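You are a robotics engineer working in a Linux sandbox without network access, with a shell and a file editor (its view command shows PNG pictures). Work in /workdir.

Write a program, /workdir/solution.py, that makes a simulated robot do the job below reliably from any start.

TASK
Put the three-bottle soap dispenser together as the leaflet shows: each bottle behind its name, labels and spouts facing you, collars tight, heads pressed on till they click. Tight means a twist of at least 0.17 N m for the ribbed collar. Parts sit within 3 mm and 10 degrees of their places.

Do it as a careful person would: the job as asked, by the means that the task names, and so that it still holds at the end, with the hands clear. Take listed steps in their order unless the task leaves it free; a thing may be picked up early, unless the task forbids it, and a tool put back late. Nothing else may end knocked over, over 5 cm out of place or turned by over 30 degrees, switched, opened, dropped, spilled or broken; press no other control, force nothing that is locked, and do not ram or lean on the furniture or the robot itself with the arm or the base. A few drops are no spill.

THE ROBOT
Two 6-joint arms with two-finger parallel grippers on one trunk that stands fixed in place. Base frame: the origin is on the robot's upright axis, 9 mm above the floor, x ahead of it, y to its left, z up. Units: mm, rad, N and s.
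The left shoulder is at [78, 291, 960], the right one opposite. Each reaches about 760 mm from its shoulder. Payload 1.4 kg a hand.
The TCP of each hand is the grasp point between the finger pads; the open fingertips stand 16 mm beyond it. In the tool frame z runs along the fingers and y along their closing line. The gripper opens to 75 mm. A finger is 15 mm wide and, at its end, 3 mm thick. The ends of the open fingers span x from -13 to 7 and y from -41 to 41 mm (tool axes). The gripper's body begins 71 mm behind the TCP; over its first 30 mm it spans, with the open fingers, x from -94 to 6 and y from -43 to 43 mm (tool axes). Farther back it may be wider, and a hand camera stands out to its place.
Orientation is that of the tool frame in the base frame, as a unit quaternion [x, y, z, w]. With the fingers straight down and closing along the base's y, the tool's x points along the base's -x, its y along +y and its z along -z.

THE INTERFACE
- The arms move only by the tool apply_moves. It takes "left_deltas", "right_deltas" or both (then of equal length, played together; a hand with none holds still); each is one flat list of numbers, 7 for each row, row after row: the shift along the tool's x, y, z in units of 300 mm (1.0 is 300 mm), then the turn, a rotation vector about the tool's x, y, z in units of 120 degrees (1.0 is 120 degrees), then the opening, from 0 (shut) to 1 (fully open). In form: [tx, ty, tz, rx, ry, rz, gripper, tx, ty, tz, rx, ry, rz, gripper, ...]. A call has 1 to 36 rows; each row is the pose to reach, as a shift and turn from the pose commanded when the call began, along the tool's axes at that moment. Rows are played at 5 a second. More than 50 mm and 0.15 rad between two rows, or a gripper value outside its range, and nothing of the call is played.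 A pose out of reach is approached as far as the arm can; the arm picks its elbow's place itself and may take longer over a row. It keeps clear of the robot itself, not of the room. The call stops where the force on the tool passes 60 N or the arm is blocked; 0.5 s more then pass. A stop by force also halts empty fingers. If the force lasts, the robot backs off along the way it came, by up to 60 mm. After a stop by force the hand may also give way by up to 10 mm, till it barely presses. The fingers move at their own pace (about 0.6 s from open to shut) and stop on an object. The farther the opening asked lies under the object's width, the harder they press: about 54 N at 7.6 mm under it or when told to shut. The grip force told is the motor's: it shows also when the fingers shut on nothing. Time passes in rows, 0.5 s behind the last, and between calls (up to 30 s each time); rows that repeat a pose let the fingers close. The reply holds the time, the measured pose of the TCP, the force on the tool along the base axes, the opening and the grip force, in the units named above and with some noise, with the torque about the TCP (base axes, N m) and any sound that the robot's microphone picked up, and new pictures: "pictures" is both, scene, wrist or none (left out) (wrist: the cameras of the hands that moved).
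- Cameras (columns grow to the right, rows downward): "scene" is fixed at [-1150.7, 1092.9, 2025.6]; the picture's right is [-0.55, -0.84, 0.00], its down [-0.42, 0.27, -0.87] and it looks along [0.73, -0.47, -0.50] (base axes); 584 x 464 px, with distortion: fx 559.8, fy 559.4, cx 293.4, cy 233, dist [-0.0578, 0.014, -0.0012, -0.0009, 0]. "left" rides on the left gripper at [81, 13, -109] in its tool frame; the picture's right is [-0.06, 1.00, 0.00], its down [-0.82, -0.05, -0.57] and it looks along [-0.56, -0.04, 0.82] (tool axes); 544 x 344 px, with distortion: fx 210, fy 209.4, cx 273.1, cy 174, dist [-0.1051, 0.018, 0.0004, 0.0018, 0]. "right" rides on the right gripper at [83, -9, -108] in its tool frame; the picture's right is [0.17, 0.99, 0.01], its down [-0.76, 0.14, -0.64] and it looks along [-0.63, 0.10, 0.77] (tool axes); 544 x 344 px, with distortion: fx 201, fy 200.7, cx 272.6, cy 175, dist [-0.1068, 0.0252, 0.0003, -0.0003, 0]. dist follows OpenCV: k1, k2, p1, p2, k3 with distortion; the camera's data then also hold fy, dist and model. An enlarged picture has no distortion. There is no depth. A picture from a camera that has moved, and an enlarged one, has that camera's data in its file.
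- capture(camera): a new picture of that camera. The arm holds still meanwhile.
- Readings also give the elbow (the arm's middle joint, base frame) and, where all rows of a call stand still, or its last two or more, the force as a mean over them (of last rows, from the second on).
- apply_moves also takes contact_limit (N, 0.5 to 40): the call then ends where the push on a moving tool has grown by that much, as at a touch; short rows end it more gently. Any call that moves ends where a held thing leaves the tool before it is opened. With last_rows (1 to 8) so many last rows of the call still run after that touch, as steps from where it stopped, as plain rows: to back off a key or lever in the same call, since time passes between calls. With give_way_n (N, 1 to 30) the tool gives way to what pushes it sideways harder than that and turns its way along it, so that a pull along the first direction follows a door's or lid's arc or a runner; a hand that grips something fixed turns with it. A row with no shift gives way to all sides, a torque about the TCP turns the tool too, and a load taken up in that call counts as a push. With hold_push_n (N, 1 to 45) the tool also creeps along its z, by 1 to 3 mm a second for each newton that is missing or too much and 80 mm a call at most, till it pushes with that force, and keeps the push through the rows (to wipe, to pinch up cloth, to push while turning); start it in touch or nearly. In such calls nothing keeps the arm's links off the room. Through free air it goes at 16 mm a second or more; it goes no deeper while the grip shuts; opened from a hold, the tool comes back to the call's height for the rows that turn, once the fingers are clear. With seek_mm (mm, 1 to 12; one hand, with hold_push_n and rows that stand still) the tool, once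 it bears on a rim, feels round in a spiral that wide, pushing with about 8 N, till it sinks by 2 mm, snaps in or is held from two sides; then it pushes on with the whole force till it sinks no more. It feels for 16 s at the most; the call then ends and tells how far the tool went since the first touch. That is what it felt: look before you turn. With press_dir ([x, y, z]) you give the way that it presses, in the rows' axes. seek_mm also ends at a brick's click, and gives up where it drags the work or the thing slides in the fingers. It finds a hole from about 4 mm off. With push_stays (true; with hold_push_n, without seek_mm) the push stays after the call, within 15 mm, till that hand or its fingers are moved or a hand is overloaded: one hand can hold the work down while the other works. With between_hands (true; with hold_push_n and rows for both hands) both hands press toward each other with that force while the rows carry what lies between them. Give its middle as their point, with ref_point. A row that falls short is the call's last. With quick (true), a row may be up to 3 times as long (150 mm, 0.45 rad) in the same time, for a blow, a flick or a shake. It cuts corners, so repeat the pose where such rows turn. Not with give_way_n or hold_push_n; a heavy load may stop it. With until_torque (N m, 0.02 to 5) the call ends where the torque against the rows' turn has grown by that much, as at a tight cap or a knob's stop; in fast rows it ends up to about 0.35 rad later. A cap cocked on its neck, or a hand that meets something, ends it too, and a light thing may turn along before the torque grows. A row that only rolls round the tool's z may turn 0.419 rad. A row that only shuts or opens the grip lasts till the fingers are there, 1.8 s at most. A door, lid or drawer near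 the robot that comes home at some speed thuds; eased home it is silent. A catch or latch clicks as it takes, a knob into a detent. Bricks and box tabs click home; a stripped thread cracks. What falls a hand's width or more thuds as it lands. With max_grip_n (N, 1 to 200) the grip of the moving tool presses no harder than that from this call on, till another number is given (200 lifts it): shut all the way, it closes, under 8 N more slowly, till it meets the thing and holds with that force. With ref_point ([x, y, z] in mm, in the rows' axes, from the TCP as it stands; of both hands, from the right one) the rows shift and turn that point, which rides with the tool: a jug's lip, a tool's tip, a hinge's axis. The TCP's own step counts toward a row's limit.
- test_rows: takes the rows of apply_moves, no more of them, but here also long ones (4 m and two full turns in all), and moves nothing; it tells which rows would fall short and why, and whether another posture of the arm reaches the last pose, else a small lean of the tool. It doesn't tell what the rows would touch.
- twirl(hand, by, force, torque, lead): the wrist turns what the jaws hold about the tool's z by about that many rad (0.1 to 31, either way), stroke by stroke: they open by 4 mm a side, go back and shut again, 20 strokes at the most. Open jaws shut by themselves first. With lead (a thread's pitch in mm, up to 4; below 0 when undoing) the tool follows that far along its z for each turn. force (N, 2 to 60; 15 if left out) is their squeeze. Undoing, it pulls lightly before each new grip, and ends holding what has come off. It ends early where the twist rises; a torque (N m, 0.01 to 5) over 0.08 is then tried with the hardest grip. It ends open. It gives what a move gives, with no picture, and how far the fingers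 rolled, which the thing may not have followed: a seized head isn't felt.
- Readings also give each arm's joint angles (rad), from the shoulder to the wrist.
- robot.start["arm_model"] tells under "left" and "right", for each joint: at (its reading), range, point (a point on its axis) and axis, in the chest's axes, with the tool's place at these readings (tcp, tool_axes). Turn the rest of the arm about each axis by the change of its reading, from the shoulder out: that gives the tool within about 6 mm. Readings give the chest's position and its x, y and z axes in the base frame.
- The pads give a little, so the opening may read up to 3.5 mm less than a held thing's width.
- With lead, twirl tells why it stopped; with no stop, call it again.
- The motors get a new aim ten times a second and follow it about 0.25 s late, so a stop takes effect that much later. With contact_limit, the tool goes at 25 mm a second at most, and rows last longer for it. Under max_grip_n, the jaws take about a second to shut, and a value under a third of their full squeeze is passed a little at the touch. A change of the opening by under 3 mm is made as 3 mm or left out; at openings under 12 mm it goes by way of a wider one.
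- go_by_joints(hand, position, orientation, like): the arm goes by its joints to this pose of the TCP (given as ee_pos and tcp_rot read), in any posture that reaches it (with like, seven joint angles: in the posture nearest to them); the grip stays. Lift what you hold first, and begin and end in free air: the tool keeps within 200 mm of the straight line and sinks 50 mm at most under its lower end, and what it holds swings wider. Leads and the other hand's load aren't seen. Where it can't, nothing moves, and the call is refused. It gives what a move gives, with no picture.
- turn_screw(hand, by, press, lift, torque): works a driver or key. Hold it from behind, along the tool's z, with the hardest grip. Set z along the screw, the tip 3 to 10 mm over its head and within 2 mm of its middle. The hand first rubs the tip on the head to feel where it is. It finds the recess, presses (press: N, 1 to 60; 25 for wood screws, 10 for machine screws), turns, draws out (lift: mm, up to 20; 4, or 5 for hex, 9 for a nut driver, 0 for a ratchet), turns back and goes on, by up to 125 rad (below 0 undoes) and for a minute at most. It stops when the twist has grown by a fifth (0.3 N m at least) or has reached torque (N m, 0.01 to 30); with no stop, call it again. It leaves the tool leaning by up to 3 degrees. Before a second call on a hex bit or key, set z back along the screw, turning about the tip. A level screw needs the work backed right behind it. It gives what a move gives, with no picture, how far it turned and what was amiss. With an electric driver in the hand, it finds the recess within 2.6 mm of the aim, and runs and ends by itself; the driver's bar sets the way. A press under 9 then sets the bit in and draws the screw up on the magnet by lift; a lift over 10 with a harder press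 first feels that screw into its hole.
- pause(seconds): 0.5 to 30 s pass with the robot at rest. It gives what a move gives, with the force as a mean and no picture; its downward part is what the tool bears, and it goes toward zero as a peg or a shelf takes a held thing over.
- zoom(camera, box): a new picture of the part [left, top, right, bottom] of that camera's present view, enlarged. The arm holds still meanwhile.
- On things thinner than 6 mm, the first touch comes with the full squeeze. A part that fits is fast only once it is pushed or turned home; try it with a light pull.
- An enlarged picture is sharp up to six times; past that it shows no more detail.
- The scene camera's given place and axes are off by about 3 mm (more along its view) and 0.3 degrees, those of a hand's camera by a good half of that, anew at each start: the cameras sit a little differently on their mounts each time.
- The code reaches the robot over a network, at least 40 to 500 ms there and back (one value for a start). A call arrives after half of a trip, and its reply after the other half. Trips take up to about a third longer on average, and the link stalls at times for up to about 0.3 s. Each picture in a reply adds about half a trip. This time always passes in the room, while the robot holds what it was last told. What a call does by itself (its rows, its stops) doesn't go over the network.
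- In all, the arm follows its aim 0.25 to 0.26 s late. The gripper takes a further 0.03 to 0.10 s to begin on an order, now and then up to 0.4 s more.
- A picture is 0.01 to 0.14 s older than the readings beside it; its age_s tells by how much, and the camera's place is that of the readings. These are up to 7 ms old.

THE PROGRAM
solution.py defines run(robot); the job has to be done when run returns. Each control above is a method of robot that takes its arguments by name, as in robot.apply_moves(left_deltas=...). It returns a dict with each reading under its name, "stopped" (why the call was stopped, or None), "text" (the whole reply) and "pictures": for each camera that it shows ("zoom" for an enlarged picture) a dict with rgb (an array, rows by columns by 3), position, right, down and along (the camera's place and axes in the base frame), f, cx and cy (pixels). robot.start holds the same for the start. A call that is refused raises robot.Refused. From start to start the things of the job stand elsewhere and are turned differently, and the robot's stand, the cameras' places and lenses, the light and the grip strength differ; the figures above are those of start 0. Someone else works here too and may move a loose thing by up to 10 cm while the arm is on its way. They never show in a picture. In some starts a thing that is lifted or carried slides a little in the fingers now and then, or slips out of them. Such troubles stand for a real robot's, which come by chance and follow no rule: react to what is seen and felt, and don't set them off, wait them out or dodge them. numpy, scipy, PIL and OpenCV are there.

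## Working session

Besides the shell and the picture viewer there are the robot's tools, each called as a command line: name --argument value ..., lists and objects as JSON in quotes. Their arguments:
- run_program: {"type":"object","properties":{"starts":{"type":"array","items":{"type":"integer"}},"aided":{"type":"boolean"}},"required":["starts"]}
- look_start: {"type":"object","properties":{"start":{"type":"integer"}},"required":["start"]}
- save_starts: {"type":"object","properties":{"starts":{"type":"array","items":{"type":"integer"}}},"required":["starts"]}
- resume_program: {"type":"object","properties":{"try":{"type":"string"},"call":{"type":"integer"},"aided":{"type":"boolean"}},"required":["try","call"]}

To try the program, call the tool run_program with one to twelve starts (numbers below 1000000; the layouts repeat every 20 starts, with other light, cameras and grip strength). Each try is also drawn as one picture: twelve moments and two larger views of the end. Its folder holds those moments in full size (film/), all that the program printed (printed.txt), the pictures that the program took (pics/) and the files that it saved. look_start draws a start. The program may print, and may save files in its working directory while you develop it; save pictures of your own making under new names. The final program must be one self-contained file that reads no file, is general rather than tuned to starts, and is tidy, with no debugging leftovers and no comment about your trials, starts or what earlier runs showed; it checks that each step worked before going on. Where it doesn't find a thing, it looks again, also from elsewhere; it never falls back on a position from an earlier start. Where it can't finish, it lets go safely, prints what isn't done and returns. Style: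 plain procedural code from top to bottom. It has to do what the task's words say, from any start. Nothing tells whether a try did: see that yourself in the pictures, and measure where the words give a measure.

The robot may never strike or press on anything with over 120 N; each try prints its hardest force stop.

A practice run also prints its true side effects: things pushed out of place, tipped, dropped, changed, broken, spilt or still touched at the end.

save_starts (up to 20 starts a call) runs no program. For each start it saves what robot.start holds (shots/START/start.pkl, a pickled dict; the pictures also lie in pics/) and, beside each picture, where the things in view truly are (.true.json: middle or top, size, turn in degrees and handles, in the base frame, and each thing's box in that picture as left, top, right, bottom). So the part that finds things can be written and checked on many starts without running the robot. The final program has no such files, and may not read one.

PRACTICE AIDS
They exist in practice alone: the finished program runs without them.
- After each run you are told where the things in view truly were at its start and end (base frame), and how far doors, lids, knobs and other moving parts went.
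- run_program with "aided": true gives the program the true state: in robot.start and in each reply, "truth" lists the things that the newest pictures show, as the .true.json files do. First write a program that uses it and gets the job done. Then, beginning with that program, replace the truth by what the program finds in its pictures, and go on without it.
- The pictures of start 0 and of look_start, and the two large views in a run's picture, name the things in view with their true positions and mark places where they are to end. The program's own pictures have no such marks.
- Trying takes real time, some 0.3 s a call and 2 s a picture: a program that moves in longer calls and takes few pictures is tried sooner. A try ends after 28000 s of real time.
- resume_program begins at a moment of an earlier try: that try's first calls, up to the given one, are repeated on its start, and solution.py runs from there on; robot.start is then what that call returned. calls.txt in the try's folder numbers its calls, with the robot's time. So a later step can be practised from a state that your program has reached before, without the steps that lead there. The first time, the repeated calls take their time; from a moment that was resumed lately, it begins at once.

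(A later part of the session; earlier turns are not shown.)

run_program --starts '[100,101,102,103,105,106,108,109,111,112,114,117]' --aided true

```text
start 100: the program ran to its end; ended at 618 s after 280 calls; force stops 0; side effects: none; picture: runs/014_start100/film.png
truly, at the start (base frame, mm): square shampoo bottle middle [453.0, 461.0, 795.0], turned -34.0 degrees; pump stem middle [568.0, -120.0, 807.0], turned 73.0 degrees; square conditioner bottle middle [403.0, 322.0, 795.0], turned 21.0 degrees; pump stem middle [566.0, -165.0, 807.0], turned -64.0 degrees; square body soap bottle middle [450.0, 394.0, 795.0], turned 165.0 degrees; pump stem middle [563.0, -209.0, 807.0], turned -93.0 degrees; neck plate middle [605.0, 389.0, 752.0], turned 84.0 degrees; ribbed collar middle [462.0, -94.0, 746.0], turned 135.0 degrees; pump head middle [378.0, -98.0, 748.0], turned 104.0 degrees; ribbed collar middle [436.0, -191.0, 746.0], turned 60.0 degrees; pump head middle [377.0, -155.0, 748.0], turned -132.0 degrees; ribbed collar middle [471.0, -224.0, 746.0], turned 38.0 degrees; pump head middle [355.0, -223.0, 748.0], turned -155.0 degrees; dispenser holder middle [479.0, 121.0, 799.0], turned -93.0 degrees; dispenser kit board middle [479.0, 121.0, 786.0], turned -93.0 degrees
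truly, at the end (base frame, mm): pump stem middle [566.0, -165.0, 807.0], turned -64.0 degrees; square body soap bottle middle [476.0, 58.0, 809.0], turned -93.0 degrees; pump stem middle [563.0, -209.0, 807.0], turned -93.0 degrees; neck plate middle [604.0, 388.0, 752.0], turned 84.0 degrees; ribbed collar middle [462.0, -94.0, 746.0], turned 135.0 degrees; ribbed collar middle [436.0, -191.0, 746.0], turned 60.0 degrees; pump head middle [377.0, -155.0, 748.0], turned -132.0 degrees; ribbed collar middle [471.0, -224.0, 746.0], turned 38.0 degrees; pump head middle [355.0, -223.0, 748.0], turned -155.0 degrees
Trouble with the middle plate: the plate isn't gripped
Trouble with the middle plate: the plate isn't gripped
Trouble with the middle plate: the plate isn't gripped
Trouble with the middle plate: the plate isn't gripped
Trouble with the middle plate: the plate isn't gripped
Trouble with the middle plate: the plate isn't gripped
Not done: middle plate, right stem, middle stem, left stem, right collar, middle collar, left collar, right head, middle head, left head

start 101: the program ran to its end; ended at 410 s after 225 calls; force stops 0; side effects: none; picture: runs/014_start101/film.png
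truly, at the start (base frame, mm): square shampoo bottle middle [471.0, 337.0, 812.0], turned 96.0 degrees; pump stem middle [575.0, -284.0, 824.0], turned 160.0 degrees; square conditioner bottle middle [457.0, 252.0, 812.0], turned -13.0 degrees; pump stem middle [570.0, -329.0, 824.0], turned 140.0 degrees; square body soap bottle middle [448.0, 173.0, 812.0], turned 87.0 degrees; pump stem middle [565.0, -374.0, 824.0], turned -61.0 degrees; neck plate middle [637.0, 222.0, 768.0], turned -78.0 degrees; ribbed collar middle [451.0, -264.0, 762.0], turned 3.0 degrees; pump head middle [368.0, -235.0, 764.0], turned 2.0 degrees; ribbed collar middle [438.0, -308.0, 762.0], turned -143.0 degrees; pump head middle [369.0, -311.0, 764.0], turned -8.0 degrees; ribbed collar middle [432.0, -407.0, 762.0], turned 19.0 degrees; pump head middle [353.0, -373.0, 764.0], turned -95.0 degrees; dispenser holder middle [498.0, -36.0, 816.0], turned -96.0 degrees; dispenser kit board middle [498.0, -36.0, 802.0], turned -96.0 degrees
truly, at the end (base frame, mm): square shampoo bottle middle [505.0, 27.0, 825.0], turned -96.0 degrees; pump stem middle [575.0, -284.0, 824.0], turned 160.0 degrees; square conditioner bottle middle [498.0, -37.0, 825.0], turned -97.0 degrees; pump stem middle [570.0, -329.0, 824.0], turned 140.0 degrees; square body soap bottle middle [491.0, -101.0, 825.0], turned -96.0 degrees; pump stem middle [565.0, -374.0, 824.0], turned -61.0 degrees; neck plate middle [637.0, 219.0, 768.0], turned -78.0 degrees; ribbed collar middle [451.0, -264.0, 762.0], turned 3.0 degrees; pump head middle [368.0, -235.0, 764.0], turned 2.0 degrees; ribbed collar middle [438.0, -308.0, 762.0], turned -143.0 degrees; pump head middle [369.0, -311.0, 764.0], turned -8.0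 degrees; ribbed collar middle [432.0, -407.0, 762.0], turned 19.0 degrees; pump head middle [353.0, -373.0, 764.0], turned -95.0 degrees
Trouble with the middle plate: the plate isn't gripped
Trouble with the middle plate: the plate isn't gripped
Trouble with the middle plate: the plate isn't gripped
Trouble with the middle plate: the plate isn't gripped
Trouble with the middle plate: the plate isn't gripped
Trouble with the middle plate: the plate isn't gripped
Not done: middle plate, right stem, middle stem, left stem, right collar, middle collar, left collar, right head, middle head, left head

start 102: the program ran to its end; ended at 365 s after 210 calls; force stops 0; side effects: none; picture: runs/014_start102/film.png
truly, at the start (base frame, mm): square shampoo bottle middle [418.0, 348.0, 800.0], turned -176.0 degrees; pump stem middle [657.0, -172.0, 813.0], turned 58.0 degrees; square conditioner bottle middle [460.0, 263.0, 800.0], turned 161.0 degrees; pump stem middle [661.0, -219.0, 813.0], turned 104.0 degrees; square body soap bottle middle [436.0, 442.0, 800.0], turned 129.0 degrees; pump stem middle [666.0, -267.0, 813.0], turned -42.0 degrees; neck plate middle [608.0, 360.0, 755.0], turned 103.0 degrees; ribbed collar middle [533.0, -169.0, 748.0], turned -73.0 degrees; pump head middle [432.0, -174.0, 751.0], turned -60.0 degrees; ribbed collar middle [558.0, -208.0, 748.0], turned -32.0 degrees; pump head middle [426.0, -248.0, 751.0], turned -150.0 degrees; ribbed collar middle [542.0, -285.0, 748.0], turned -73.0 degrees; pump head middle [473.0, -326.0, 751.0], turned 128.0 degrees; dispenser holder middle [525.0, 66.0, 804.0], turned -85.0 degrees; dispenser kit board middle [525.0, 66.0, 791.0], turned -85.0 degrees
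truly, at the end (base frame, mm): square shampoo bottle middle [519.0, 133.0, 814.0], turned -85.0 degrees; pump stem middle [657.0, -172.0, 813.0], turned 58.0 degrees; square conditioner bottle middle [524.0, 66.0, 814.0], turned -85.0 degrees; pump stem middle [661.0, -219.0, 813.0], turned 104.0 degrees; square body soap bottle middle [532.0, -1.0, 814.0], turned -84.0 degrees; pump stem middle [666.0, -267.0, 813.0], turned -42.0 degrees; neck plate middle [607.0, 358.0, 755.0], turned 103.0 degrees; ribbed collar middle [533.0, -169.0, 748.0], turned -73.0 degrees; pump head middle [432.0, -174.0, 751.0], turned -60.0 degrees; ribbed collar middle [558.0, -208.0, 748.0], turned -32.0 degrees; pump head middle [426.0, -248.0, 751.0], turned -150.0 degrees; ribbed collar middle [542.0, -285.0, 748.0], turned -73.0 degrees; pump head middle [473.0, -326.0, 751.0], turned 128.0 degrees
Trouble with the middle plate: the plate isn't gripped
Trouble with the middle plate: the plate isn't gripped
Trouble with the middle plate: the plate isn't gripped
Trouble with the middle plate: the plate isn't gripped
Trouble with the middle plate: the plate isn't gripped
Trouble with the middle plate: the plate isn't gripped
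Not done: middle plate, right stem, middle stem, left stem, right collar, middle collar, left collar, right head, middle head, left head

start 103: the program ran to its end; ended at 330 s after 188 calls; force stops 0; side effects: none; picture: runs/014_start103/film.png
truly, at the start (base frame, mm): square shampoo bottle middle [477.0, 247.0, 809.0], turned 8.0 degrees; pump stem middle [627.0, -177.0, 822.0], turned 120.0 degrees; square conditioner bottle middle [481.0, 432.0, 809.0], turned -102.0 degrees; pump stem middle [625.0, -222.0, 822.0], turned -93.0 degrees; square body soap bottle middle [498.0, 323.0, 809.0], turned 30.0 degrees; pump stem middle [623.0, -267.0, 822.0], turned -146.0 degrees; neck plate middle [650.0, 334.0, 766.0], turned -121.0 degrees; ribbed collar middle [498.0, -136.0, 760.0], turned -35.0 degrees; pump head middle [410.0, -127.0, 762.0], turned -106.0 degrees; ribbed collar middle [522.0, -237.0, 760.0], turned -105.0 degrees; pump head middle [408.0, -216.0, 762.0], turned -85.0 degrees; ribbed collar middle [525.0, -283.0, 760.0], turned 166.0 degrees; pump head middle [428.0, -266.0, 762.0], turned 153.0 degrees; dispenser holder middle [534.0, 64.0, 813.0], turned -93.0 degrees; dispenser kit board middle [534.0, 64.0, 800.0], turned -93.0 degrees
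truly, at the end (base frame, mm): square shampoo bottle middle [537.0, 128.0, 823.0], turned -93.0 degrees; pump stem middle [627.0, -177.0, 822.0], turned 120.0 degrees; square conditioner bottle middle [535.0, 65.0, 823.0], turned -93.0 degrees; pump stem middle [625.0, -222.0, 822.0], turned -93.0 degrees; square body soap bottle middle [531.0, 1.0, 823.0], turned -94.0 degrees; pump stem middle [623.0, -267.0, 822.0], turned -146.0 degrees; neck plate middle [650.0, 333.0, 766.0], turned -121.0 degrees; ribbed collar middle [498.0, -136.0, 760.0], turned -35.0 degrees; pump head middle [410.0, -127.0, 762.0], turned -106.0 degrees; ribbed collar middle [522.0, -237.0, 760.0], turned -105.0 degrees; pump head middle [408.0, -216.0, 762.0], turned -85.0 degrees; ribbed collar middle [525.0, -283.0, 760.0], turned 166.0 degrees; pump head middle [428.0, -266.0, 762.0], turned 153.0 degrees
Trouble with the middle plate: the plate isn't gripped
Trouble with the middle plate: the plate isn't gripped
Trouble with the middle plate: the plate isn't gripped
Trouble with the middle plate: the plate isn't gripped
Trouble with the middle plate: the plate isn't gripped
Trouble with the middle plate: the plate isn't gripped
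Not done: middle plate, right stem, middle stem, left stem, right collar, middle collar, left collar, right head, middle head, left head

start 105: the program ran to its end; ended at 400 s after 199 calls; force stops 0; side effects: none; picture: runs/014_start105/film.png
truly, at the start (base frame, mm): square shampoo bottle middle [325.0, 562.0, 804.0], turned 116.0 degrees; pump stem middle [611.0, 78.0, 817.0], turned -160.0 degrees; square conditioner bottle middle [356.0, 435.0, 804.0], turned -62.0 degrees; pump stem middle [620.0, 32.0, 817.0], turned 74.0 degrees; square body soap bottle middle [309.0, 637.0, 804.0], turned -76.0 degrees; pump stem middle [610.0, -31.0, 816.0], turned 70.0 degrees; neck plate middle [510.0, 588.0, 760.0], turned 117.0 degrees; ribbed collar middle [507.0, 57.0, 753.0], turned -34.0 degrees; pump head middle [440.0, 71.0, 756.0], turned 93.0 degrees; ribbed collar middle [493.0, -12.0, 753.0], turned 88.0 degrees; pump head middle [416.0, 8.0, 756.0], turned -151.0 degrees; ribbed collar middle [537.0, -49.0, 753.0], turned 58.0 degrees; pump head middle [437.0, -109.0, 756.0], turned -54.0 degrees; dispenser holder middle [458.0, 296.0, 808.0], turned -79.0 degrees; dispenser kit board middle [458.0, 296.0, 795.0], turned -79.0 degrees
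truly, at the end (base frame, mm): square shampoo bottle middle [445.0, 360.0, 818.0], turned -79.0 degrees; pump stem middle [611.0, 78.0, 817.0], turned -160.0 degrees; square conditioner bottle middle [459.0, 296.0, 818.0], turned -78.0 degrees; pump stem middle [620.0, 32.0, 817.0], turned 74.0 degrees; square body soap bottle middle [471.0, 232.0, 818.0], turned -79.0 degrees; pump stem middle [637.0, -24.0, 752.0], turned 96.0 degrees; neck plate middle [513.0, 583.0, 760.0], turned 117.0 degrees; ribbed collar middle [507.0, 57.0, 753.0], turned -34.0 degrees; dispenser holder middle [458.0, 296.0, 808.0], turned -79.0 degrees; dispenser kit board middle [458.0, 296.0, 795.0], turned -79.0 degrees
Trouble with the middle plate: the plate isn't gripped
Trouble with the middle plate: the plate isn't gripped
Trouble with the middle plate: the plate isn't gripped
Trouble with the middle plate: the plate isn't gripped
Trouble with the middle plate: the plate isn't gripped
Trouble with the middle plate: the plate isn't gripped
Not done: middle plate, right stem, middle stem, left stem, right collar, middle collar, left collar, right head, middle head, left head

start 106: the program ran to its end; ended at 2958 s after 2040 calls; force stops 0; side effects: none; picture: runs/014_start106/film.png
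truly, at the start (base frame, mm): square shampoo bottle middle [413.0, 365.0, 812.0], turned -71.0 degrees; pump stem middle [671.0, -119.0, 825.0], turned -7.0 degrees; square conditioner bottle middle [366.0, 434.0, 812.0], turned -138.0 degrees; pump stem middle [682.0, -165.0, 825.0], turned 144.0 degrees; square body soap bottle middle [424.0, 285.0, 812.0], turned 169.0 degrees; pump stem middle [692.0, -212.0, 825.0], turned 165.0 degrees; neck plate middle [557.0, 406.0, 766.0], turned -94.0 degrees; ribbed collar middle [563.0, -95.0, 759.0], turned 3.0 degrees; pump head middle [462.0, -128.0, 761.0], turned -118.0 degrees; ribbed collar middle [572.0, -209.0, 759.0], turned -90.0 degrees; pump head middle [471.0, -185.0, 761.0], turned 148.0 degrees; ribbed collar middle [558.0, -270.0, 759.0], turned 80.0 degrees; pump head middle [494.0, -258.0, 761.0], turned 2.0 degrees; dispenser holder middle [509.0, 102.0, 816.0], turned -77.0 degrees; dispenser kit board middle [509.0, 102.0, 802.0], turned -77.0 degrees
truly, at the end (base frame, mm): square shampoo bottle middle [495.0, 167.0, 826.0], turned -80.0 degrees; pump stem middle [496.0, 167.0, 850.0], turned -10.0 degrees; square conditioner bottle middle [507.0, 100.0, 826.0], turned -80.0 degrees; pump stem middle [508.0, 101.0, 850.0], turned 162.0 degrees; square body soap bottle middle [518.0, 33.0, 826.0], turned -82.0 degrees; pump stem middle [519.0, 33.0, 850.0], turned 122.0 degrees; neck plate middle [507.0, 99.0, 867.0], turned 100.0 degrees; ribbed collar middle [518.0, 33.0, 884.0], turned 151.0 degrees; pump head middle [455.0, -130.0, 761.0], turned -119.0 degrees; ribbed collar middle [563.0, -213.0, 759.0], turned -91.0 degrees; pump head middle [462.0, -187.0, 761.0], turned 147.0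 degrees; ribbed collar middle [548.0, -274.0, 759.0], turned 79.0 degrees; pump head middle [484.0, -260.0, 761.0], turned 1.0 degrees
Trouble with the right collar: a collar has been moved
Trouble with the right collar: a head has been moved
Trouble with the right collar: the collar doesn't get tight
Trouble with the right collar: the collar doesn't get tight
Trouble with the right collar: the collar doesn't get tight
Trouble with the right collar: the collar doesn't get tight
Not done: right collar, middle collar, left collar, right head, middle head, left head

start 108: the program ran to its end; ended at 431 s after 236 calls; force stops 0; side effects: dp plate is still touched; picture: runs/014_start108/film.png
truly, at the start (base frame, mm): square shampoo bottle middle [511.0, 342.0, 802.0], turned 147.0 degrees; pump stem middle [614.0, -175.0, 815.0], turned -170.0 degrees; square conditioner bottle middle [510.0, 464.0, 802.0], turned 156.0 degrees; pump stem middle [610.0, -222.0, 815.0], turned 59.0 degrees; square body soap bottle middle [474.0, 246.0, 802.0], turned -157.0 degrees; pump stem middle [605.0, -268.0, 815.0], turned 124.0 degrees; neck plate middle [667.0, 346.0, 758.0], turned 104.0 degrees; ribbed collar middle [495.0, -122.0, 751.0], turned -28.0 degrees; pump head middle [441.0, -162.0, 754.0], turned 160.0 degrees; ribbed collar middle [504.0, -207.0, 751.0], turned 103.0 degrees; pump head middle [407.0, -220.0, 754.0], turned 132.0 degrees; ribbed collar middle [467.0, -283.0, 751.0], turned -71.0 degrees; pump head middle [392.0, -272.0, 754.0], turned 28.0 degrees; dispenser holder middle [532.0, 78.0, 806.0], turned -96.0 degrees; dispenser kit board middle [532.0, 78.0, 793.0], turned -96.0 degrees
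truly, at the end (base frame, mm): square shampoo bottle middle [538.0, 144.0, 816.0], turned -96.0 degrees; pump stem middle [614.0, -175.0, 815.0], turned -170.0 degrees; square conditioner bottle middle [532.0, 79.0, 816.0], turned -95.0 degrees; pump stem middle [610.0, -222.0, 815.0], turned 59.0 degrees; square body soap bottle middle [526.0, 13.0, 816.0], turned -95.0 degrees; pump stem middle [605.0, -268.0, 815.0], turned 124.0 degrees; neck plate middle [667.0, 345.0, 758.0], turned 104.0 degrees; ribbed collar middle [495.0, -122.0, 751.0], turned -28.0 degrees; pump head middle [441.0, -162.0, 754.0], turned 160.0 degrees; ribbed collar middle [504.0, -207.0, 751.0], turned 103.0 degrees; pump head middle [407.0, -220.0, 754.0], turned 132.0 degrees; ribbed collar middle [467.0, -283.0, 751.0], turned -71.0 degrees; pump head middle [392.0, -272.0, 754.0], turned 28.0 degrees; blue pyjama top middle [798.0, 628.0, 769.0], its own corners (two of the hem, then the upper outer ends) [[820.0, 529.0, 739.0], [833.0, 620.0, 737.0], [876.0, 689.0, 740.0], [700.0, 603.0, 737.0]], the middle of its top edge [767.0, 726.0, 746.0], 23% lying open; dispenser holder middle [532.0, 78.0, 806.0], turned -96.0 degrees; dispenser kit board middle [532.0, 78.0, 793.0], turned -96.0 degrees
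Trouble with the middle bottle: the bottle's label isn't in front
Trouble with the middle plate: the plate isn't gripped
Trouble with the middle plate: the plate isn't gripped
Trouble with the middle plate: the plate isn't gripped
Trouble with the middle plate: the plate isn't gripped
Trouble with the middle plate: the plate isn't gripped
Trouble with the middle plate: the plate isn't gripped

start 109: the program ran to its end; ended at 1785 s after 794 calls; force stops 0; side effects: none; picture: runs/014_start109/film.png
truly, at the start (base frame, mm): square shampoo bottle middle [136.0, 578.0, 814.0], turned 1.0 degrees; pump stem middle [565.0, 225.0, 826.0], turned 23.0 degrees; square conditioner bottle middle [85.0, 665.0, 814.0], turned -29.0 degrees; pump stem middle [589.0, 185.0, 826.0], turned -54.0 degrees; square body soap bottle middle [186.0, 511.0, 814.0], turned -31.0 degrees; pump stem middle [613.0, 145.0, 826.0], turned -84.0 degrees; neck plate middle [296.0, 676.0, 769.0], turned -78.0 degrees; ribbed collar middle [459.0, 198.0, 762.0], turned -41.0 degrees; pump head middle [358.0, 146.0, 764.0], turned -175.0 degrees; ribbed collar middle [497.0, 142.0, 762.0], turned -171.0 degrees; pump head middle [398.0, 85.0, 764.0], turned -39.0 degrees; ribbed collar middle [502.0, 40.0, 762.0], turned 98.0 degrees; pump head middle [445.0, -16.0, 764.0], turned 91.0 degrees; dispenser holder middle [345.0, 379.0, 817.0], turned -59.0 degrees; dispenser kit board middle [345.0, 379.0, 804.0], turned -59.0 degrees
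truly, at the end (base frame, mm): square shampoo bottle middle [311.0, 437.0, 827.0], turned -59.0 degrees; pump stem middle [310.0, 437.0, 851.0], turned 22.0 degrees; square conditioner bottle middle [345.0, 380.0, 827.0], turned -59.0 degrees; pump stem middle [345.0, 380.0, 851.0], turned -124.0 degrees; square body soap bottle middle [379.0, 322.0, 827.0], turned -59.0 degrees; pump stem middle [379.0, 323.0, 851.0], turned 12.0 degrees; neck plate middle [346.0, 380.0, 868.0], turned 121.0 degrees; ribbed collar middle [311.0, 437.0, 884.0], turned -133.0 degrees; pump head middle [302.0, 432.0, 918.0], turned -58.0 degrees; ribbed collar middle [345.0, 380.0, 884.0], turned 27.0 degrees; pump head middle [337.0, 373.0, 918.0], turned -46.0 degrees; ribbed collar middle [379.0, 322.0, 884.0], turned -85.0 degrees; pump head middle [370.0, 318.0, 918.0], turned -59.0 degrees; dispenser holder middle [345.0, 380.0, 817.0], turned -59.0 degrees; dispenser kit board middle [345.0, 379.0, 804.0], turned -59.0 degrees
Trouble with the middle bottle: the bottle isn't where it was
The dispenser is put together.

start 111: the program ran to its end; ended at 608 s after 268 calls; force stops 0; side effects: none; picture: runs/014_start111/film.png
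truly, at the start (base frame, mm): square shampoo bottle middle [494.0, 433.0, 801.0], turned 65.0 degrees; pump stem middle [554.0, -204.0, 814.0], turned -136.0 degrees; square conditioner bottle middle [458.0, 338.0, 801.0], turned -132.0 degrees; pump stem middle [546.0, -250.0, 814.0], turned -48.0 degrees; square body soap bottle middle [439.0, 256.0, 801.0], turned -141.0 degrees; pump stem middle [538.0, -296.0, 814.0], turned 83.0 degrees; neck plate middle [651.0, 308.0, 757.0], turned -105.0 degrees; ribbed collar middle [439.0, -174.0, 750.0], turned -91.0 degrees; pump head middle [374.0, -156.0, 753.0], turned -162.0 degrees; ribbed collar middle [420.0, -225.0, 750.0], turned -107.0 degrees; pump head middle [330.0, -234.0, 753.0], turned 79.0 degrees; ribbed collar middle [394.0, -307.0, 750.0], turned -169.0 degrees; pump head middle [309.0, -309.0, 753.0], turned 61.0 degrees; dispenser holder middle [491.0, 53.0, 805.0], turned -100.0 degrees; dispenser kit board middle [491.0, 53.0, 792.0], turned -100.0 degrees
truly, at the end (base frame, mm): square shampoo bottle middle [502.0, 118.0, 815.0], turned -100.0 degrees; pump stem middle [554.0, -204.0, 814.0], turned -136.0 degrees; square conditioner bottle middle [492.0, 53.0, 815.0], turned -100.0 degrees; pump stem middle [546.0, -250.0, 814.0], turned -48.0 degrees; square body soap bottle middle [480.0, -11.0, 815.0], turned -100.0 degrees; pump stem middle [538.0, -296.0, 814.0], turned 83.0 degrees; neck plate middle [649.0, 299.0, 757.0], turned -106.0 degrees; ribbed collar middle [439.0, -174.0, 750.0], turned -91.0 degrees; pump head middle [374.0, -156.0, 753.0], turned -162.0 degrees; ribbed collar middle [420.0, -225.0, 750.0], turned -107.0 degrees; pump head middle [330.0, -234.0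, 753.0], turned 79.0 degrees; ribbed collar middle [394.0, -307.0, 750.0], turned -169.0 degrees; pump head middle [309.0, -309.0, 753.0], turned 61.0 degrees
Trouble with the middle plate: the plate isn't gripped
Trouble with the middle plate: the plate isn't gripped
Trouble with the middle plate: the plate isn't gripped
Trouble with the middle plate: the plate isn't gripped
Trouble with the middle plate: the plate isn't gripped
Trouble with the middle plate: the plate isn't gripped
Not done: middle plate, right stem, middle stem, left stem, right collar, middle collar, left collar, right head, middle head, left head

start 112: the program ran to its end; ended at 393 s after 189 calls; force stops 0; side effects: none; picture: runs/014_start112/film.png
truly, at the start (base frame, mm): square shampoo bottle middle [442.0, 409.0, 798.0], turned -2.0 degrees; pump stem middle [576.0, -177.0, 810.0], turned 13.0 degrees; square conditioner bottle middle [438.0, 274.0, 798.0], turned -53.0 degrees; pump stem middle [576.0, -222.0, 810.0], turned -127.0 degrees; square body soap bottle middle [431.0, 346.0, 798.0], turned -8.0 degrees; pump stem middle [575.0, -267.0, 810.0], turned 167.0 degrees; neck plate middle [590.0, 333.0, 755.0], turned 103.0 degrees; ribbed collar middle [457.0, -164.0, 748.0], turned -35.0 degrees; pump head middle [380.0, -167.0, 750.0], turned -60.0 degrees; ribbed collar middle [472.0, -222.0, 748.0], turned 2.0 degrees; pump head middle [363.0, -237.0, 750.0], turned 1.0 degrees; ribbed collar middle [445.0, -282.0, 748.0], turned -32.0 degrees; pump head middle [387.0, -293.0, 750.0], turned -81.0 degrees; dispenser holder middle [474.0, 63.0, 802.0], turned -91.0 degrees; dispenser kit board middle [474.0, 63.0, 789.0], turned -91.0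 degrees
truly, at the end (base frame, mm): square shampoo bottle middle [475.0, 127.0, 811.0], turned -91.0 degrees; pump stem middle [576.0, -177.0, 810.0], turned 13.0 degrees; square conditioner bottle middle [474.0, 63.0, 811.0], turned -91.0 degrees; pump stem middle [576.0, -222.0, 810.0], turned -127.0 degrees; square body soap bottle middle [474.0, -2.0, 811.0], turned -91.0 degrees; pump stem middle [575.0, -267.0, 810.0], turned 167.0 degrees; neck plate middle [589.0, 333.0, 755.0], turned 102.0 degrees; ribbed collar middle [457.0, -164.0, 748.0], turned -35.0 degrees; pump head middle [380.0, -167.0, 750.0], turned -60.0 degrees; ribbed collar middle [472.0, -222.0, 748.0], turned 2.0 degrees; pump head middle [363.0, -237.0, 750.0], turned 1.0 degrees; ribbed collar middle [445.0, -282.0, 748.0], turned -32.0 degrees; pump head middle [388.0, -293.0, 750.0], turned -81.0 degrees
Trouble with the middle plate: the plate isn't gripped
Trouble with the middle plate: the plate isn't gripped
Trouble with the middle plate: the plate isn't gripped
Trouble with the middle plate: the plate isn't gripped
Trouble with the middle plate: the plate isn't gripped
Trouble with the middle plate: the plate isn't gripped
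Not done: middle plate, right stem, middle stem, left stem, right collar, middle collar, left collar, right head, middle head, left head

start 114: the program ran to its end; ended at 366 s after 203 calls; force stops 0; side effects: none; picture: runs/014_start114/film.png
truly, at the start (base frame, mm): square shampoo bottle middle [452.0, 312.0, 805.0], turned 78.0 degrees; pump stem middle [633.0, -206.0, 817.0], turned -142.0 degrees; square conditioner bottle middle [447.0, 236.0, 805.0], turned -99.0 degrees; pump stem middle [635.0, -251.0, 817.0], turned -139.0 degrees; square body soap bottle middle [453.0, 386.0, 805.0], turned 176.0 degrees; pump stem middle [637.0, -297.0, 817.0], turned 142.0 degrees; neck plate middle [613.0, 305.0, 761.0], turned 100.0 degrees; ribbed collar middle [525.0, -174.0, 754.0], turned -5.0 degrees; pump head middle [446.0, -189.0, 757.0], turned -138.0 degrees; ribbed collar middle [525.0, -279.0, 754.0], turned -170.0 degrees; pump head middle [442.0, -272.0, 757.0], turned 162.0 degrees; ribbed collar middle [505.0, -340.0, 754.0], turned -164.0 degrees; pump head middle [428.0, -357.0, 757.0], turned 26.0 degrees; dispenser holder middle [518.0, 29.0, 809.0], turned -87.0 degrees; dispenser kit board middle [518.0, 29.0, 795.0], turned -87.0 degrees
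truly, at the end (base frame, mm): square shampoo bottle middle [515.0, 93.0, 818.0], turned -88.0 degrees; pump stem middle [633.0, -206.0, 817.0], turned -142.0 degrees; square conditioner bottle middle [518.0, 29.0, 818.0], turned -88.0 degrees; pump stem middle [635.0, -251.0, 817.0], turned -139.0 degrees; square body soap bottle middle [521.0, -36.0, 818.0], turned -88.0 degrees; pump stem middle [637.0, -297.0, 817.0], turned 142.0 degrees; neck plate middle [611.0, 305.0, 761.0], turned 100.0 degrees; ribbed collar middle [525.0, -174.0, 754.0], turned -5.0 degrees; pump head middle [446.0, -189.0, 757.0], turned -138.0 degrees; ribbed collar middle [525.0, -279.0, 754.0], turned -170.0 degrees; pump head middle [442.0, -272.0, 757.0], turned 162.0 degrees; ribbed collar middle [505.0, -340.0, 754.0], turned -164.0 degrees; pump head middle [428.0, -357.0, 757.0], turned 26.0 degrees
Trouble with the middle plate: the plate isn't gripped
Trouble with the middle plate: the plate isn't gripped
Trouble with the middle plate: the plate isn't gripped
Trouble with the middle plate: the plate isn't gripped
Trouble with the middle plate: the plate isn't gripped
Trouble with the middle plate: the plate isn't gripped
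Not done: middle plate, right stem, middle stem, left stem, right collar, middle collar, left collar, right head, middle head, left head

start 117: the program ran to its end; ended at 1473 s after 591 calls; force stops 0; side effects: none; picture: runs/014_start117/film.png
truly, at the start (base frame, mm): square shampoo bottle middle [64.0, 589.0, 800.0], turned -166.0 degrees; pump stem middle [559.0, 311.0, 813.0], turned 129.0 degrees; square conditioner bottle middle [127.0, 519.0, 800.0], turned -68.0 degrees; pump stem middle [590.0, 276.0, 813.0], turned -117.0 degrees; square body soap bottle middle [37.0, 666.0, 800.0], turned -166.0 degrees; pump stem middle [622.0, 240.0, 813.0], turned -72.0 degrees; neck plate middle [204.0, 710.0, 755.0], turned 132.0 degrees; ribbed collar middle [447.0, 246.0, 748.0], turned 134.0 degrees; pump head middle [397.0, 180.0, 750.0], turned -141.0 degrees; ribbed collar middle [487.0, 198.0, 748.0], turned 56.0 degrees; pump head middle [437.0, 153.0, 750.0], turned 179.0 degrees; ribbed collar middle [575.0, 142.0, 748.0], turned 42.0 degrees; pump head middle [489.0, 65.0, 750.0], turned 132.0 degrees; dispenser holder middle [311.0, 425.0, 804.0], turned -48.0 degrees; dispenser kit board middle [311.0, 425.0, 790.0], turned -48.0 degrees
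truly, at the end (base frame, mm): square shampoo bottle middle [266.0, 476.0, 814.0], turned -50.0 degrees; pump stem middle [266.0, 476.0, 839.0], turned -133.0 degrees; square conditioner bottle middle [311.0, 425.0, 814.0], turned -50.0 degrees; pump stem middle [311.0, 426.0, 839.0], turned -34.0 degrees; square body soap bottle middle [355.0, 375.0, 814.0], turned -49.0 degrees; pump stem middle [355.0, 375.0, 839.0], turned 18.0 degrees; neck plate middle [311.0, 426.0, 856.0], turned -48.0 degrees; ribbed collar middle [266.0, 476.0, 872.0], turned -99.0 degrees; pump head middle [258.0, 469.0, 907.0], turned -49.0 degrees; ribbed collar middle [311.0, 425.0, 872.0], turned 146.0 degrees; pump head middle [303.0, 419.0, 907.0], turned -49.0 degrees; ribbed collar middle [355.0, 375.0, 872.0], turned 142.0 degrees; pump head middle [347.0, 369.0, 907.0], turned -49.0 degrees; dispenser holder middle [311.0, 426.0, 804.0], turned -48.0 degrees; dispenser kit board middle [311.0, 426.0, 790.0], turned -48.0 degrees; dispenser leaflet middle [543.0, 662.0, 865.0], turned -45.0 degrees
The dispenser is put together.
```

```bash
cd /workdir && ls && ls dev && wc -l dev/*.py solution.py && cat dev/main.py dev/fasten.py
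```

```text
dev
pics
runs
shots
solution.py
start0
tmp
all.py
ba2.py
ba3.py
ba4.py
build.py
cam.py
collect.py
e0.py
e1.py
e2.py
e3.py
ea.py
ed.py
edges.py
exp0.py
exp1.py
fasten.py
geo.py
harness.py
kin.py
kit.py
lint.py
main.py
mont.py
move.py
off.py
off2.py
plan.py
replay.py
see.py
stock.py
track.py
truth.py
work.py
    20 dev/all.py
    88 dev/ba2.py
    23 dev/ba3.py
    33 dev/ba4.py
     7 dev/build.py
    18 dev/cam.py
    15 dev/collect.py
    83 dev/e0.py
   104 dev/e1.py
    36 dev/e2.py
    45 dev/e3.py
    31 dev/ea.py
     6 dev/ed.py
   207 dev/edges.py
    30 dev/exp0.py
    13 dev/exp1.py
   106 dev/fasten.py
    35 dev/geo.py
    50 dev/harness.py
   105 dev/kin.py
    21 dev/kit.py
    10 dev/lint.py
   100 dev/main.py
    15 dev/mont.py
   127 dev/move.py
   102 dev/off.py
     6 dev/off2.py
   131 dev/plan.py
    45 dev/replay.py
   225 dev/see.py
   130 dev/stock.py
   230 dev/track.py
     8 dev/truth.py
   162 dev/work.py
  1612 solution.py
  3979 total


def choose(kind, seat):
    """The part for a seat: of the bottles the one with its tag's colour, else the loose one that has given least trouble."""
    if kind == "bottle":
        if kind in missing():
            raise Failed("a bottle isn't found")
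        if "tags" not in STATE:
            STATE["tags"] = read_tags()
        rank = (STATE["tags"] < STATE["tags"][SEATS.index(seat)]).sum()
        return sorted(of_kind(kind), key=lambda thing: thing["tint"][1])[rank]
    loose = [thing for thing in of_kind(kind) if "seat" not in thing]
    if not loose:
        raise Failed(f"a {kind} isn't found")
    return min(loose, key=lambda thing: (np.linalg.norm(thing["T"][:2, 3] - [seat, 0]) > 30, thing.get("tries", 0), -thing["T"][0, 3]))


def mount(kind, seat):
    """Puts one part in its place and fastens it."""
    thing = next((thing for thing in of_kind(kind) if thing.get("seat") == seat), None)
    if thing is None:
        take_stock(kind)
        thing = choose(kind, seat)
        thing["tries"] = thing.get("tries", 0) + 1
        if kind == "bottle":
            find_label(thing)
        goal, views = fetch(thing, pose(p=(seat, 0, HOME[kind])))
        hand = thing["hand"]
        if kind in ("collar", "head"):
            goal[:2, 3] = stem_axis(seat, views)
        if kind == "bottle":
            read_labels(views[1::2])
            note('  signs', thing["signs"])  #dev
            if where(thing)[0, 0] < 0.7:
                raise Failed("the bottle's label isn't in front")
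        (press if kind == "head" else insert)(thing, goal)
        let_go(thing, goal)
        confirm(thing, hand, goal)
        thing["seat"] = seat
    if kind == "collar":
        tighten(thing)
    thing["done"] = True


def free_hands():
    """Puts back what a hand still holds, and lifts empty hands off the work."""
    for attempt in range(3):
        try:
            for thing in [thing for thing in THINGS if thing.get("hand")]:
                hand, over = thing["hand"], raised(thing["T"], 0.9 * LIFT[thing["kind"]])
                squeeze(hand, 0)
                if ARMS[hand]["width"] < 3:
                    lose(thing)
                    continue
                travel(hand, over @ inv(thing["grip"]))
                if attempt == 0:
                    measure_grip(thing, extent(thing["kind"], over))
                    settle(hand, over @ inv(thing["grip"]))
                set_down(thing, thing["T"])
            for hand, arm in ARMS.items():
                if gaps(hand_pose(hand), hand_balls(hand, arm["width"]), obstacles()).min() < 20:
                    play(hand, [arm["q"]])
                    squeeze(hand, arm["width"] / scale() + (14 if arm["opening"] == 0 else 0))
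                    play(hand, straight(hand, raised(hand_pose(hand), 45)))
            return
        except Failed as trouble:
            print("While freeing the hands:", trouble)


def run(robot):
    robot = Logged(robot)  #dev
    reset(robot)
    steps = [(kind, seat) for kind in COUNTS for seat in ((0.0,) if kind == "plate" else SEATS[::-1])]
    failures = dict.fromkeys(steps, 0)

    def undone():
        return [(kind, seat) for kind, seat in steps if not any(thing.get("done") and thing["seat"] == seat for thing in of_kind(kind))]

    def name(step):
        return f"{('left', 'middle', 'right')[SEATS.index(step[1])]} {step[0]}"

    try:
        begin()
        while undone() and failures[undone()[0]] < 6:
            step = undone()[0]
            checkpoint('STEP ' + name(step))  #dev
            try:
                mount(*step)
            except Failed as trouble:
                print(f"Trouble with the {name(step)}: {trouble}")
                note('TROUBLE', trouble)  #dev
                failures[step] += 1
                if sum(failures.values()) > 6: return  #dev
                free_hands()
        for hand in ARMS:
            park(hand)
    except Failed as trouble:
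        print("Stopped:", trouble)
    print("Not done: " + ", ".join(map(name, undone())) if undone() else "The dispenser is put together.")
    note('END', undone())  #dev


# A collar's height when it is screwed home, its thread's pitch, and the twist asked of the arm, of which friction takes up to a third.
TIGHT_Z, LEAD, TWIST = 125.7, 3.0, 0.42


def plan_twist(thing):
    """The hand and the hold with which a collar is best screwed down, and the angle of one stroke."""
    tools, _ = holds("collar")
    plans = []
    for hand in ARMS:
        costs = worst = hold_costs(hand, thing, at_height(thing["T"], TIGHT_Z))
        for span in range(1, 23):
            worst = np.maximum(worst, np.roll(costs, -span, 0))
            plans.append((worst.min() + 60 / span, hand, tools[np.unravel_index(worst.argmin(), worst.shape)], span * 2 * np.pi / len(tools)))
    cost, *plan = min(plans, key=lambda entry: entry[0])
    note('TWIST PLAN', cost, plan[0], 'lean', np.arccos(-plan[1][2, 2]), np.degrees(plan[2]))  #dev
    if not np.isfinite(cost):
        raise Failed("no way is found to turn the collar")
    return plan


def swing(hand, T, tool, start, end, push):
    """Joint angles that take a hold round the axis of a part at T, from one angle to another."""
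    angles = np.linspace(start, end, int(abs(end - start) / 0.12) + 2)
    path = joints_for(hand, np.array([T @ pose(rot(2, angle)) @ tool for angle in angles]))
    return [q + FRICTION * np.tanh(step / 0.002) + bearing(hand, q, T[:3, 3], push) for q, step in zip(path[1:], np.diff(path, axis=0))]


def wrench(hand, point):
    """Grips a collar hard and twists it. Tells whether it stands the full twist without turning."""
    squeeze(hand, 0)
    still = 0
    for _ in range(12):
        before, q = hand_pose(hand), ARMS[hand]["q"]
        reply = play(hand, [q + bearing(hand, q, point, 3, TWIST)] * 3)
        twist = -(reply[hand + "_ft_torque"] + np.cross(true_pose(hand)[:3, 3] - to_base(pose(p=point))[:3, 3], ARMS[hand]["force"]) / 1000)[2]
        note('  wrench', between(before, hand_pose(hand)) * [1, 1, 1, 1e3, 1e3, 1e3], 'twist %.2f' % twist, ARMS[hand]["width"], (ARMS[hand]["aim"] - ARMS[hand]["q"]) * 1000)  #dev
        still = still + 1 if between(before, hand_pose(hand))[5] > -0.01 and abs(twist) > 0.25 else 0
        if still == 2:
            return True
    return False


def tighten(thing):
    """Screws a collar down in strokes with a light grip, which slips once the collar is seated, and then twists it tight."""
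    hand, tool, span = plan_twist(thing)
    top = pose(rot(2, span)) @ tool
    watch(other(hand), thing["T"][:3, 3], [thing["T"] @ pose(rot(2, part * span)) @ tool for part in (0, 1, 0.5)])
    travel(hand, raised(thing["T"] @ top, 45), opening=48)
    grip, seated = 12, False
    for stroke_number in range(int(36 / span) + 3):
        if stroke_number % 2 == 0 or seated:
            T, quality = match(thing, look(hand, extent("collar", thing["T"])), thing["T"], 1.0, free=True)
            note('  collar', T[:3, 3], 'expected', thing["T"][:3, 3], 'quality %.2f' % quality); tell(thing, T)  #dev
            if quality > 0.4 and np.linalg.norm(T[:2, 3] - [thing["seat"], 0]) < 5:
                thing["T"] = pose(thing["T"][:3, :3], T[:3, 3])
        if np.linalg.norm(between(hand_pose(hand), thing["T"] @ top)[:3]) > 1.8:
            settle(hand, thing["T"] @ top)
        if seated:
            if wrench(hand, thing["T"][:3, 3]):
                break
            grip += 4
            play(hand, [ARMS[hand]["q"]] * 2)
            squeeze(hand, 42)
        squeeze(hand, 0, grip)
        angle, seated = span, False
        while angle > 0.01 and not seated:
            step = angle if thing["T"][2, 3] > TIGHT_Z + 3.5 else span / 3
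            play(hand, swing(hand, thing["T"], tool, angle, angle - step, 2.5))
            angle -= step
            thing["T"] = at_height(thing["T"], max(thing["T"][2, 3] - LEAD * step / (2 * np.pi), TIGHT_Z))
            thing["turned"] = thing.get("turned", 0) + step
            drift = between(thing["T"], hand_pose(hand) @ inv(tool))
            seated = np.linalg.norm(drift[:2]) > 4 and thing["T"][2, 3] < TIGHT_Z + 2.5
            note('  stroke %.2f' % (thing["turned"] / 6.283), drift[:3], ARMS[hand]["width"], STATE["robot"].last[hand + "_finger_force"], STATE["robot"].last[hand + "_ft_torque"], (ARMS[hand]["aim"] - ARMS[hand]["q"])[4:] * 1000)  #dev
        seated |= thing["turned"] > 2 * np.pi * (HOME["collar"] + 0.3 - TIGHT_Z) / LEAD
        play(hand, [ARMS[hand]["q"]])
        squeeze(hand, 48)
        settle(hand, thing["T"] @ top, swing(hand, thing["T"], tool, angle, span, 0))
    else:
        raise Failed("the collar doesn't get tight")
    thing.update(hand=hand, width=34)
    let_go(thing, thing["T"])
    confirm(thing, hand, at_height(thing["T"], TIGHT_Z))


def press(thing, goal):
    """Sets the held head on its stem and presses it, harder each time, till it clicks."""
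    hand, clicks = thing["hand"], STATE["clicks"]
    insert(thing, goal)
    for force in (6, 10, 15, 21, 28, 36, 44, 52):
        if STATE["clicks"] == clicks and (where(thing)[2, 3] > ENTRY["head"] - 2 or np.linalg.norm(between(goal, where(thing))[:2]) > 4):
            play(hand, straight(hand, raised(hand_pose(hand), ENTRY["head"] + 5 - where(thing)[2, 3])))
            insert(thing, goal)
        if STATE["clicks"] == clicks:
            here = at_height(goal, where(thing)[2, 3])
            q = joints_for(hand, here @ inv(thing["grip"]))
            push = bearing(hand, q, here[:3, 3], 1.0)
            try:
                play(hand, [q + push * force / 2] + quiver(q + push * force)[4:] + [q + push * force / 2] + quiver(q + push)[4:])
            except Failed:
                pass
            note('  press', force, between(goal, where(thing)) * [1, 1, 1, 57, 57, 57], ARMS[hand]["width"])  #dev
    if STATE["clicks"] == clicks:
        raise Failed("the head doesn't click")
```

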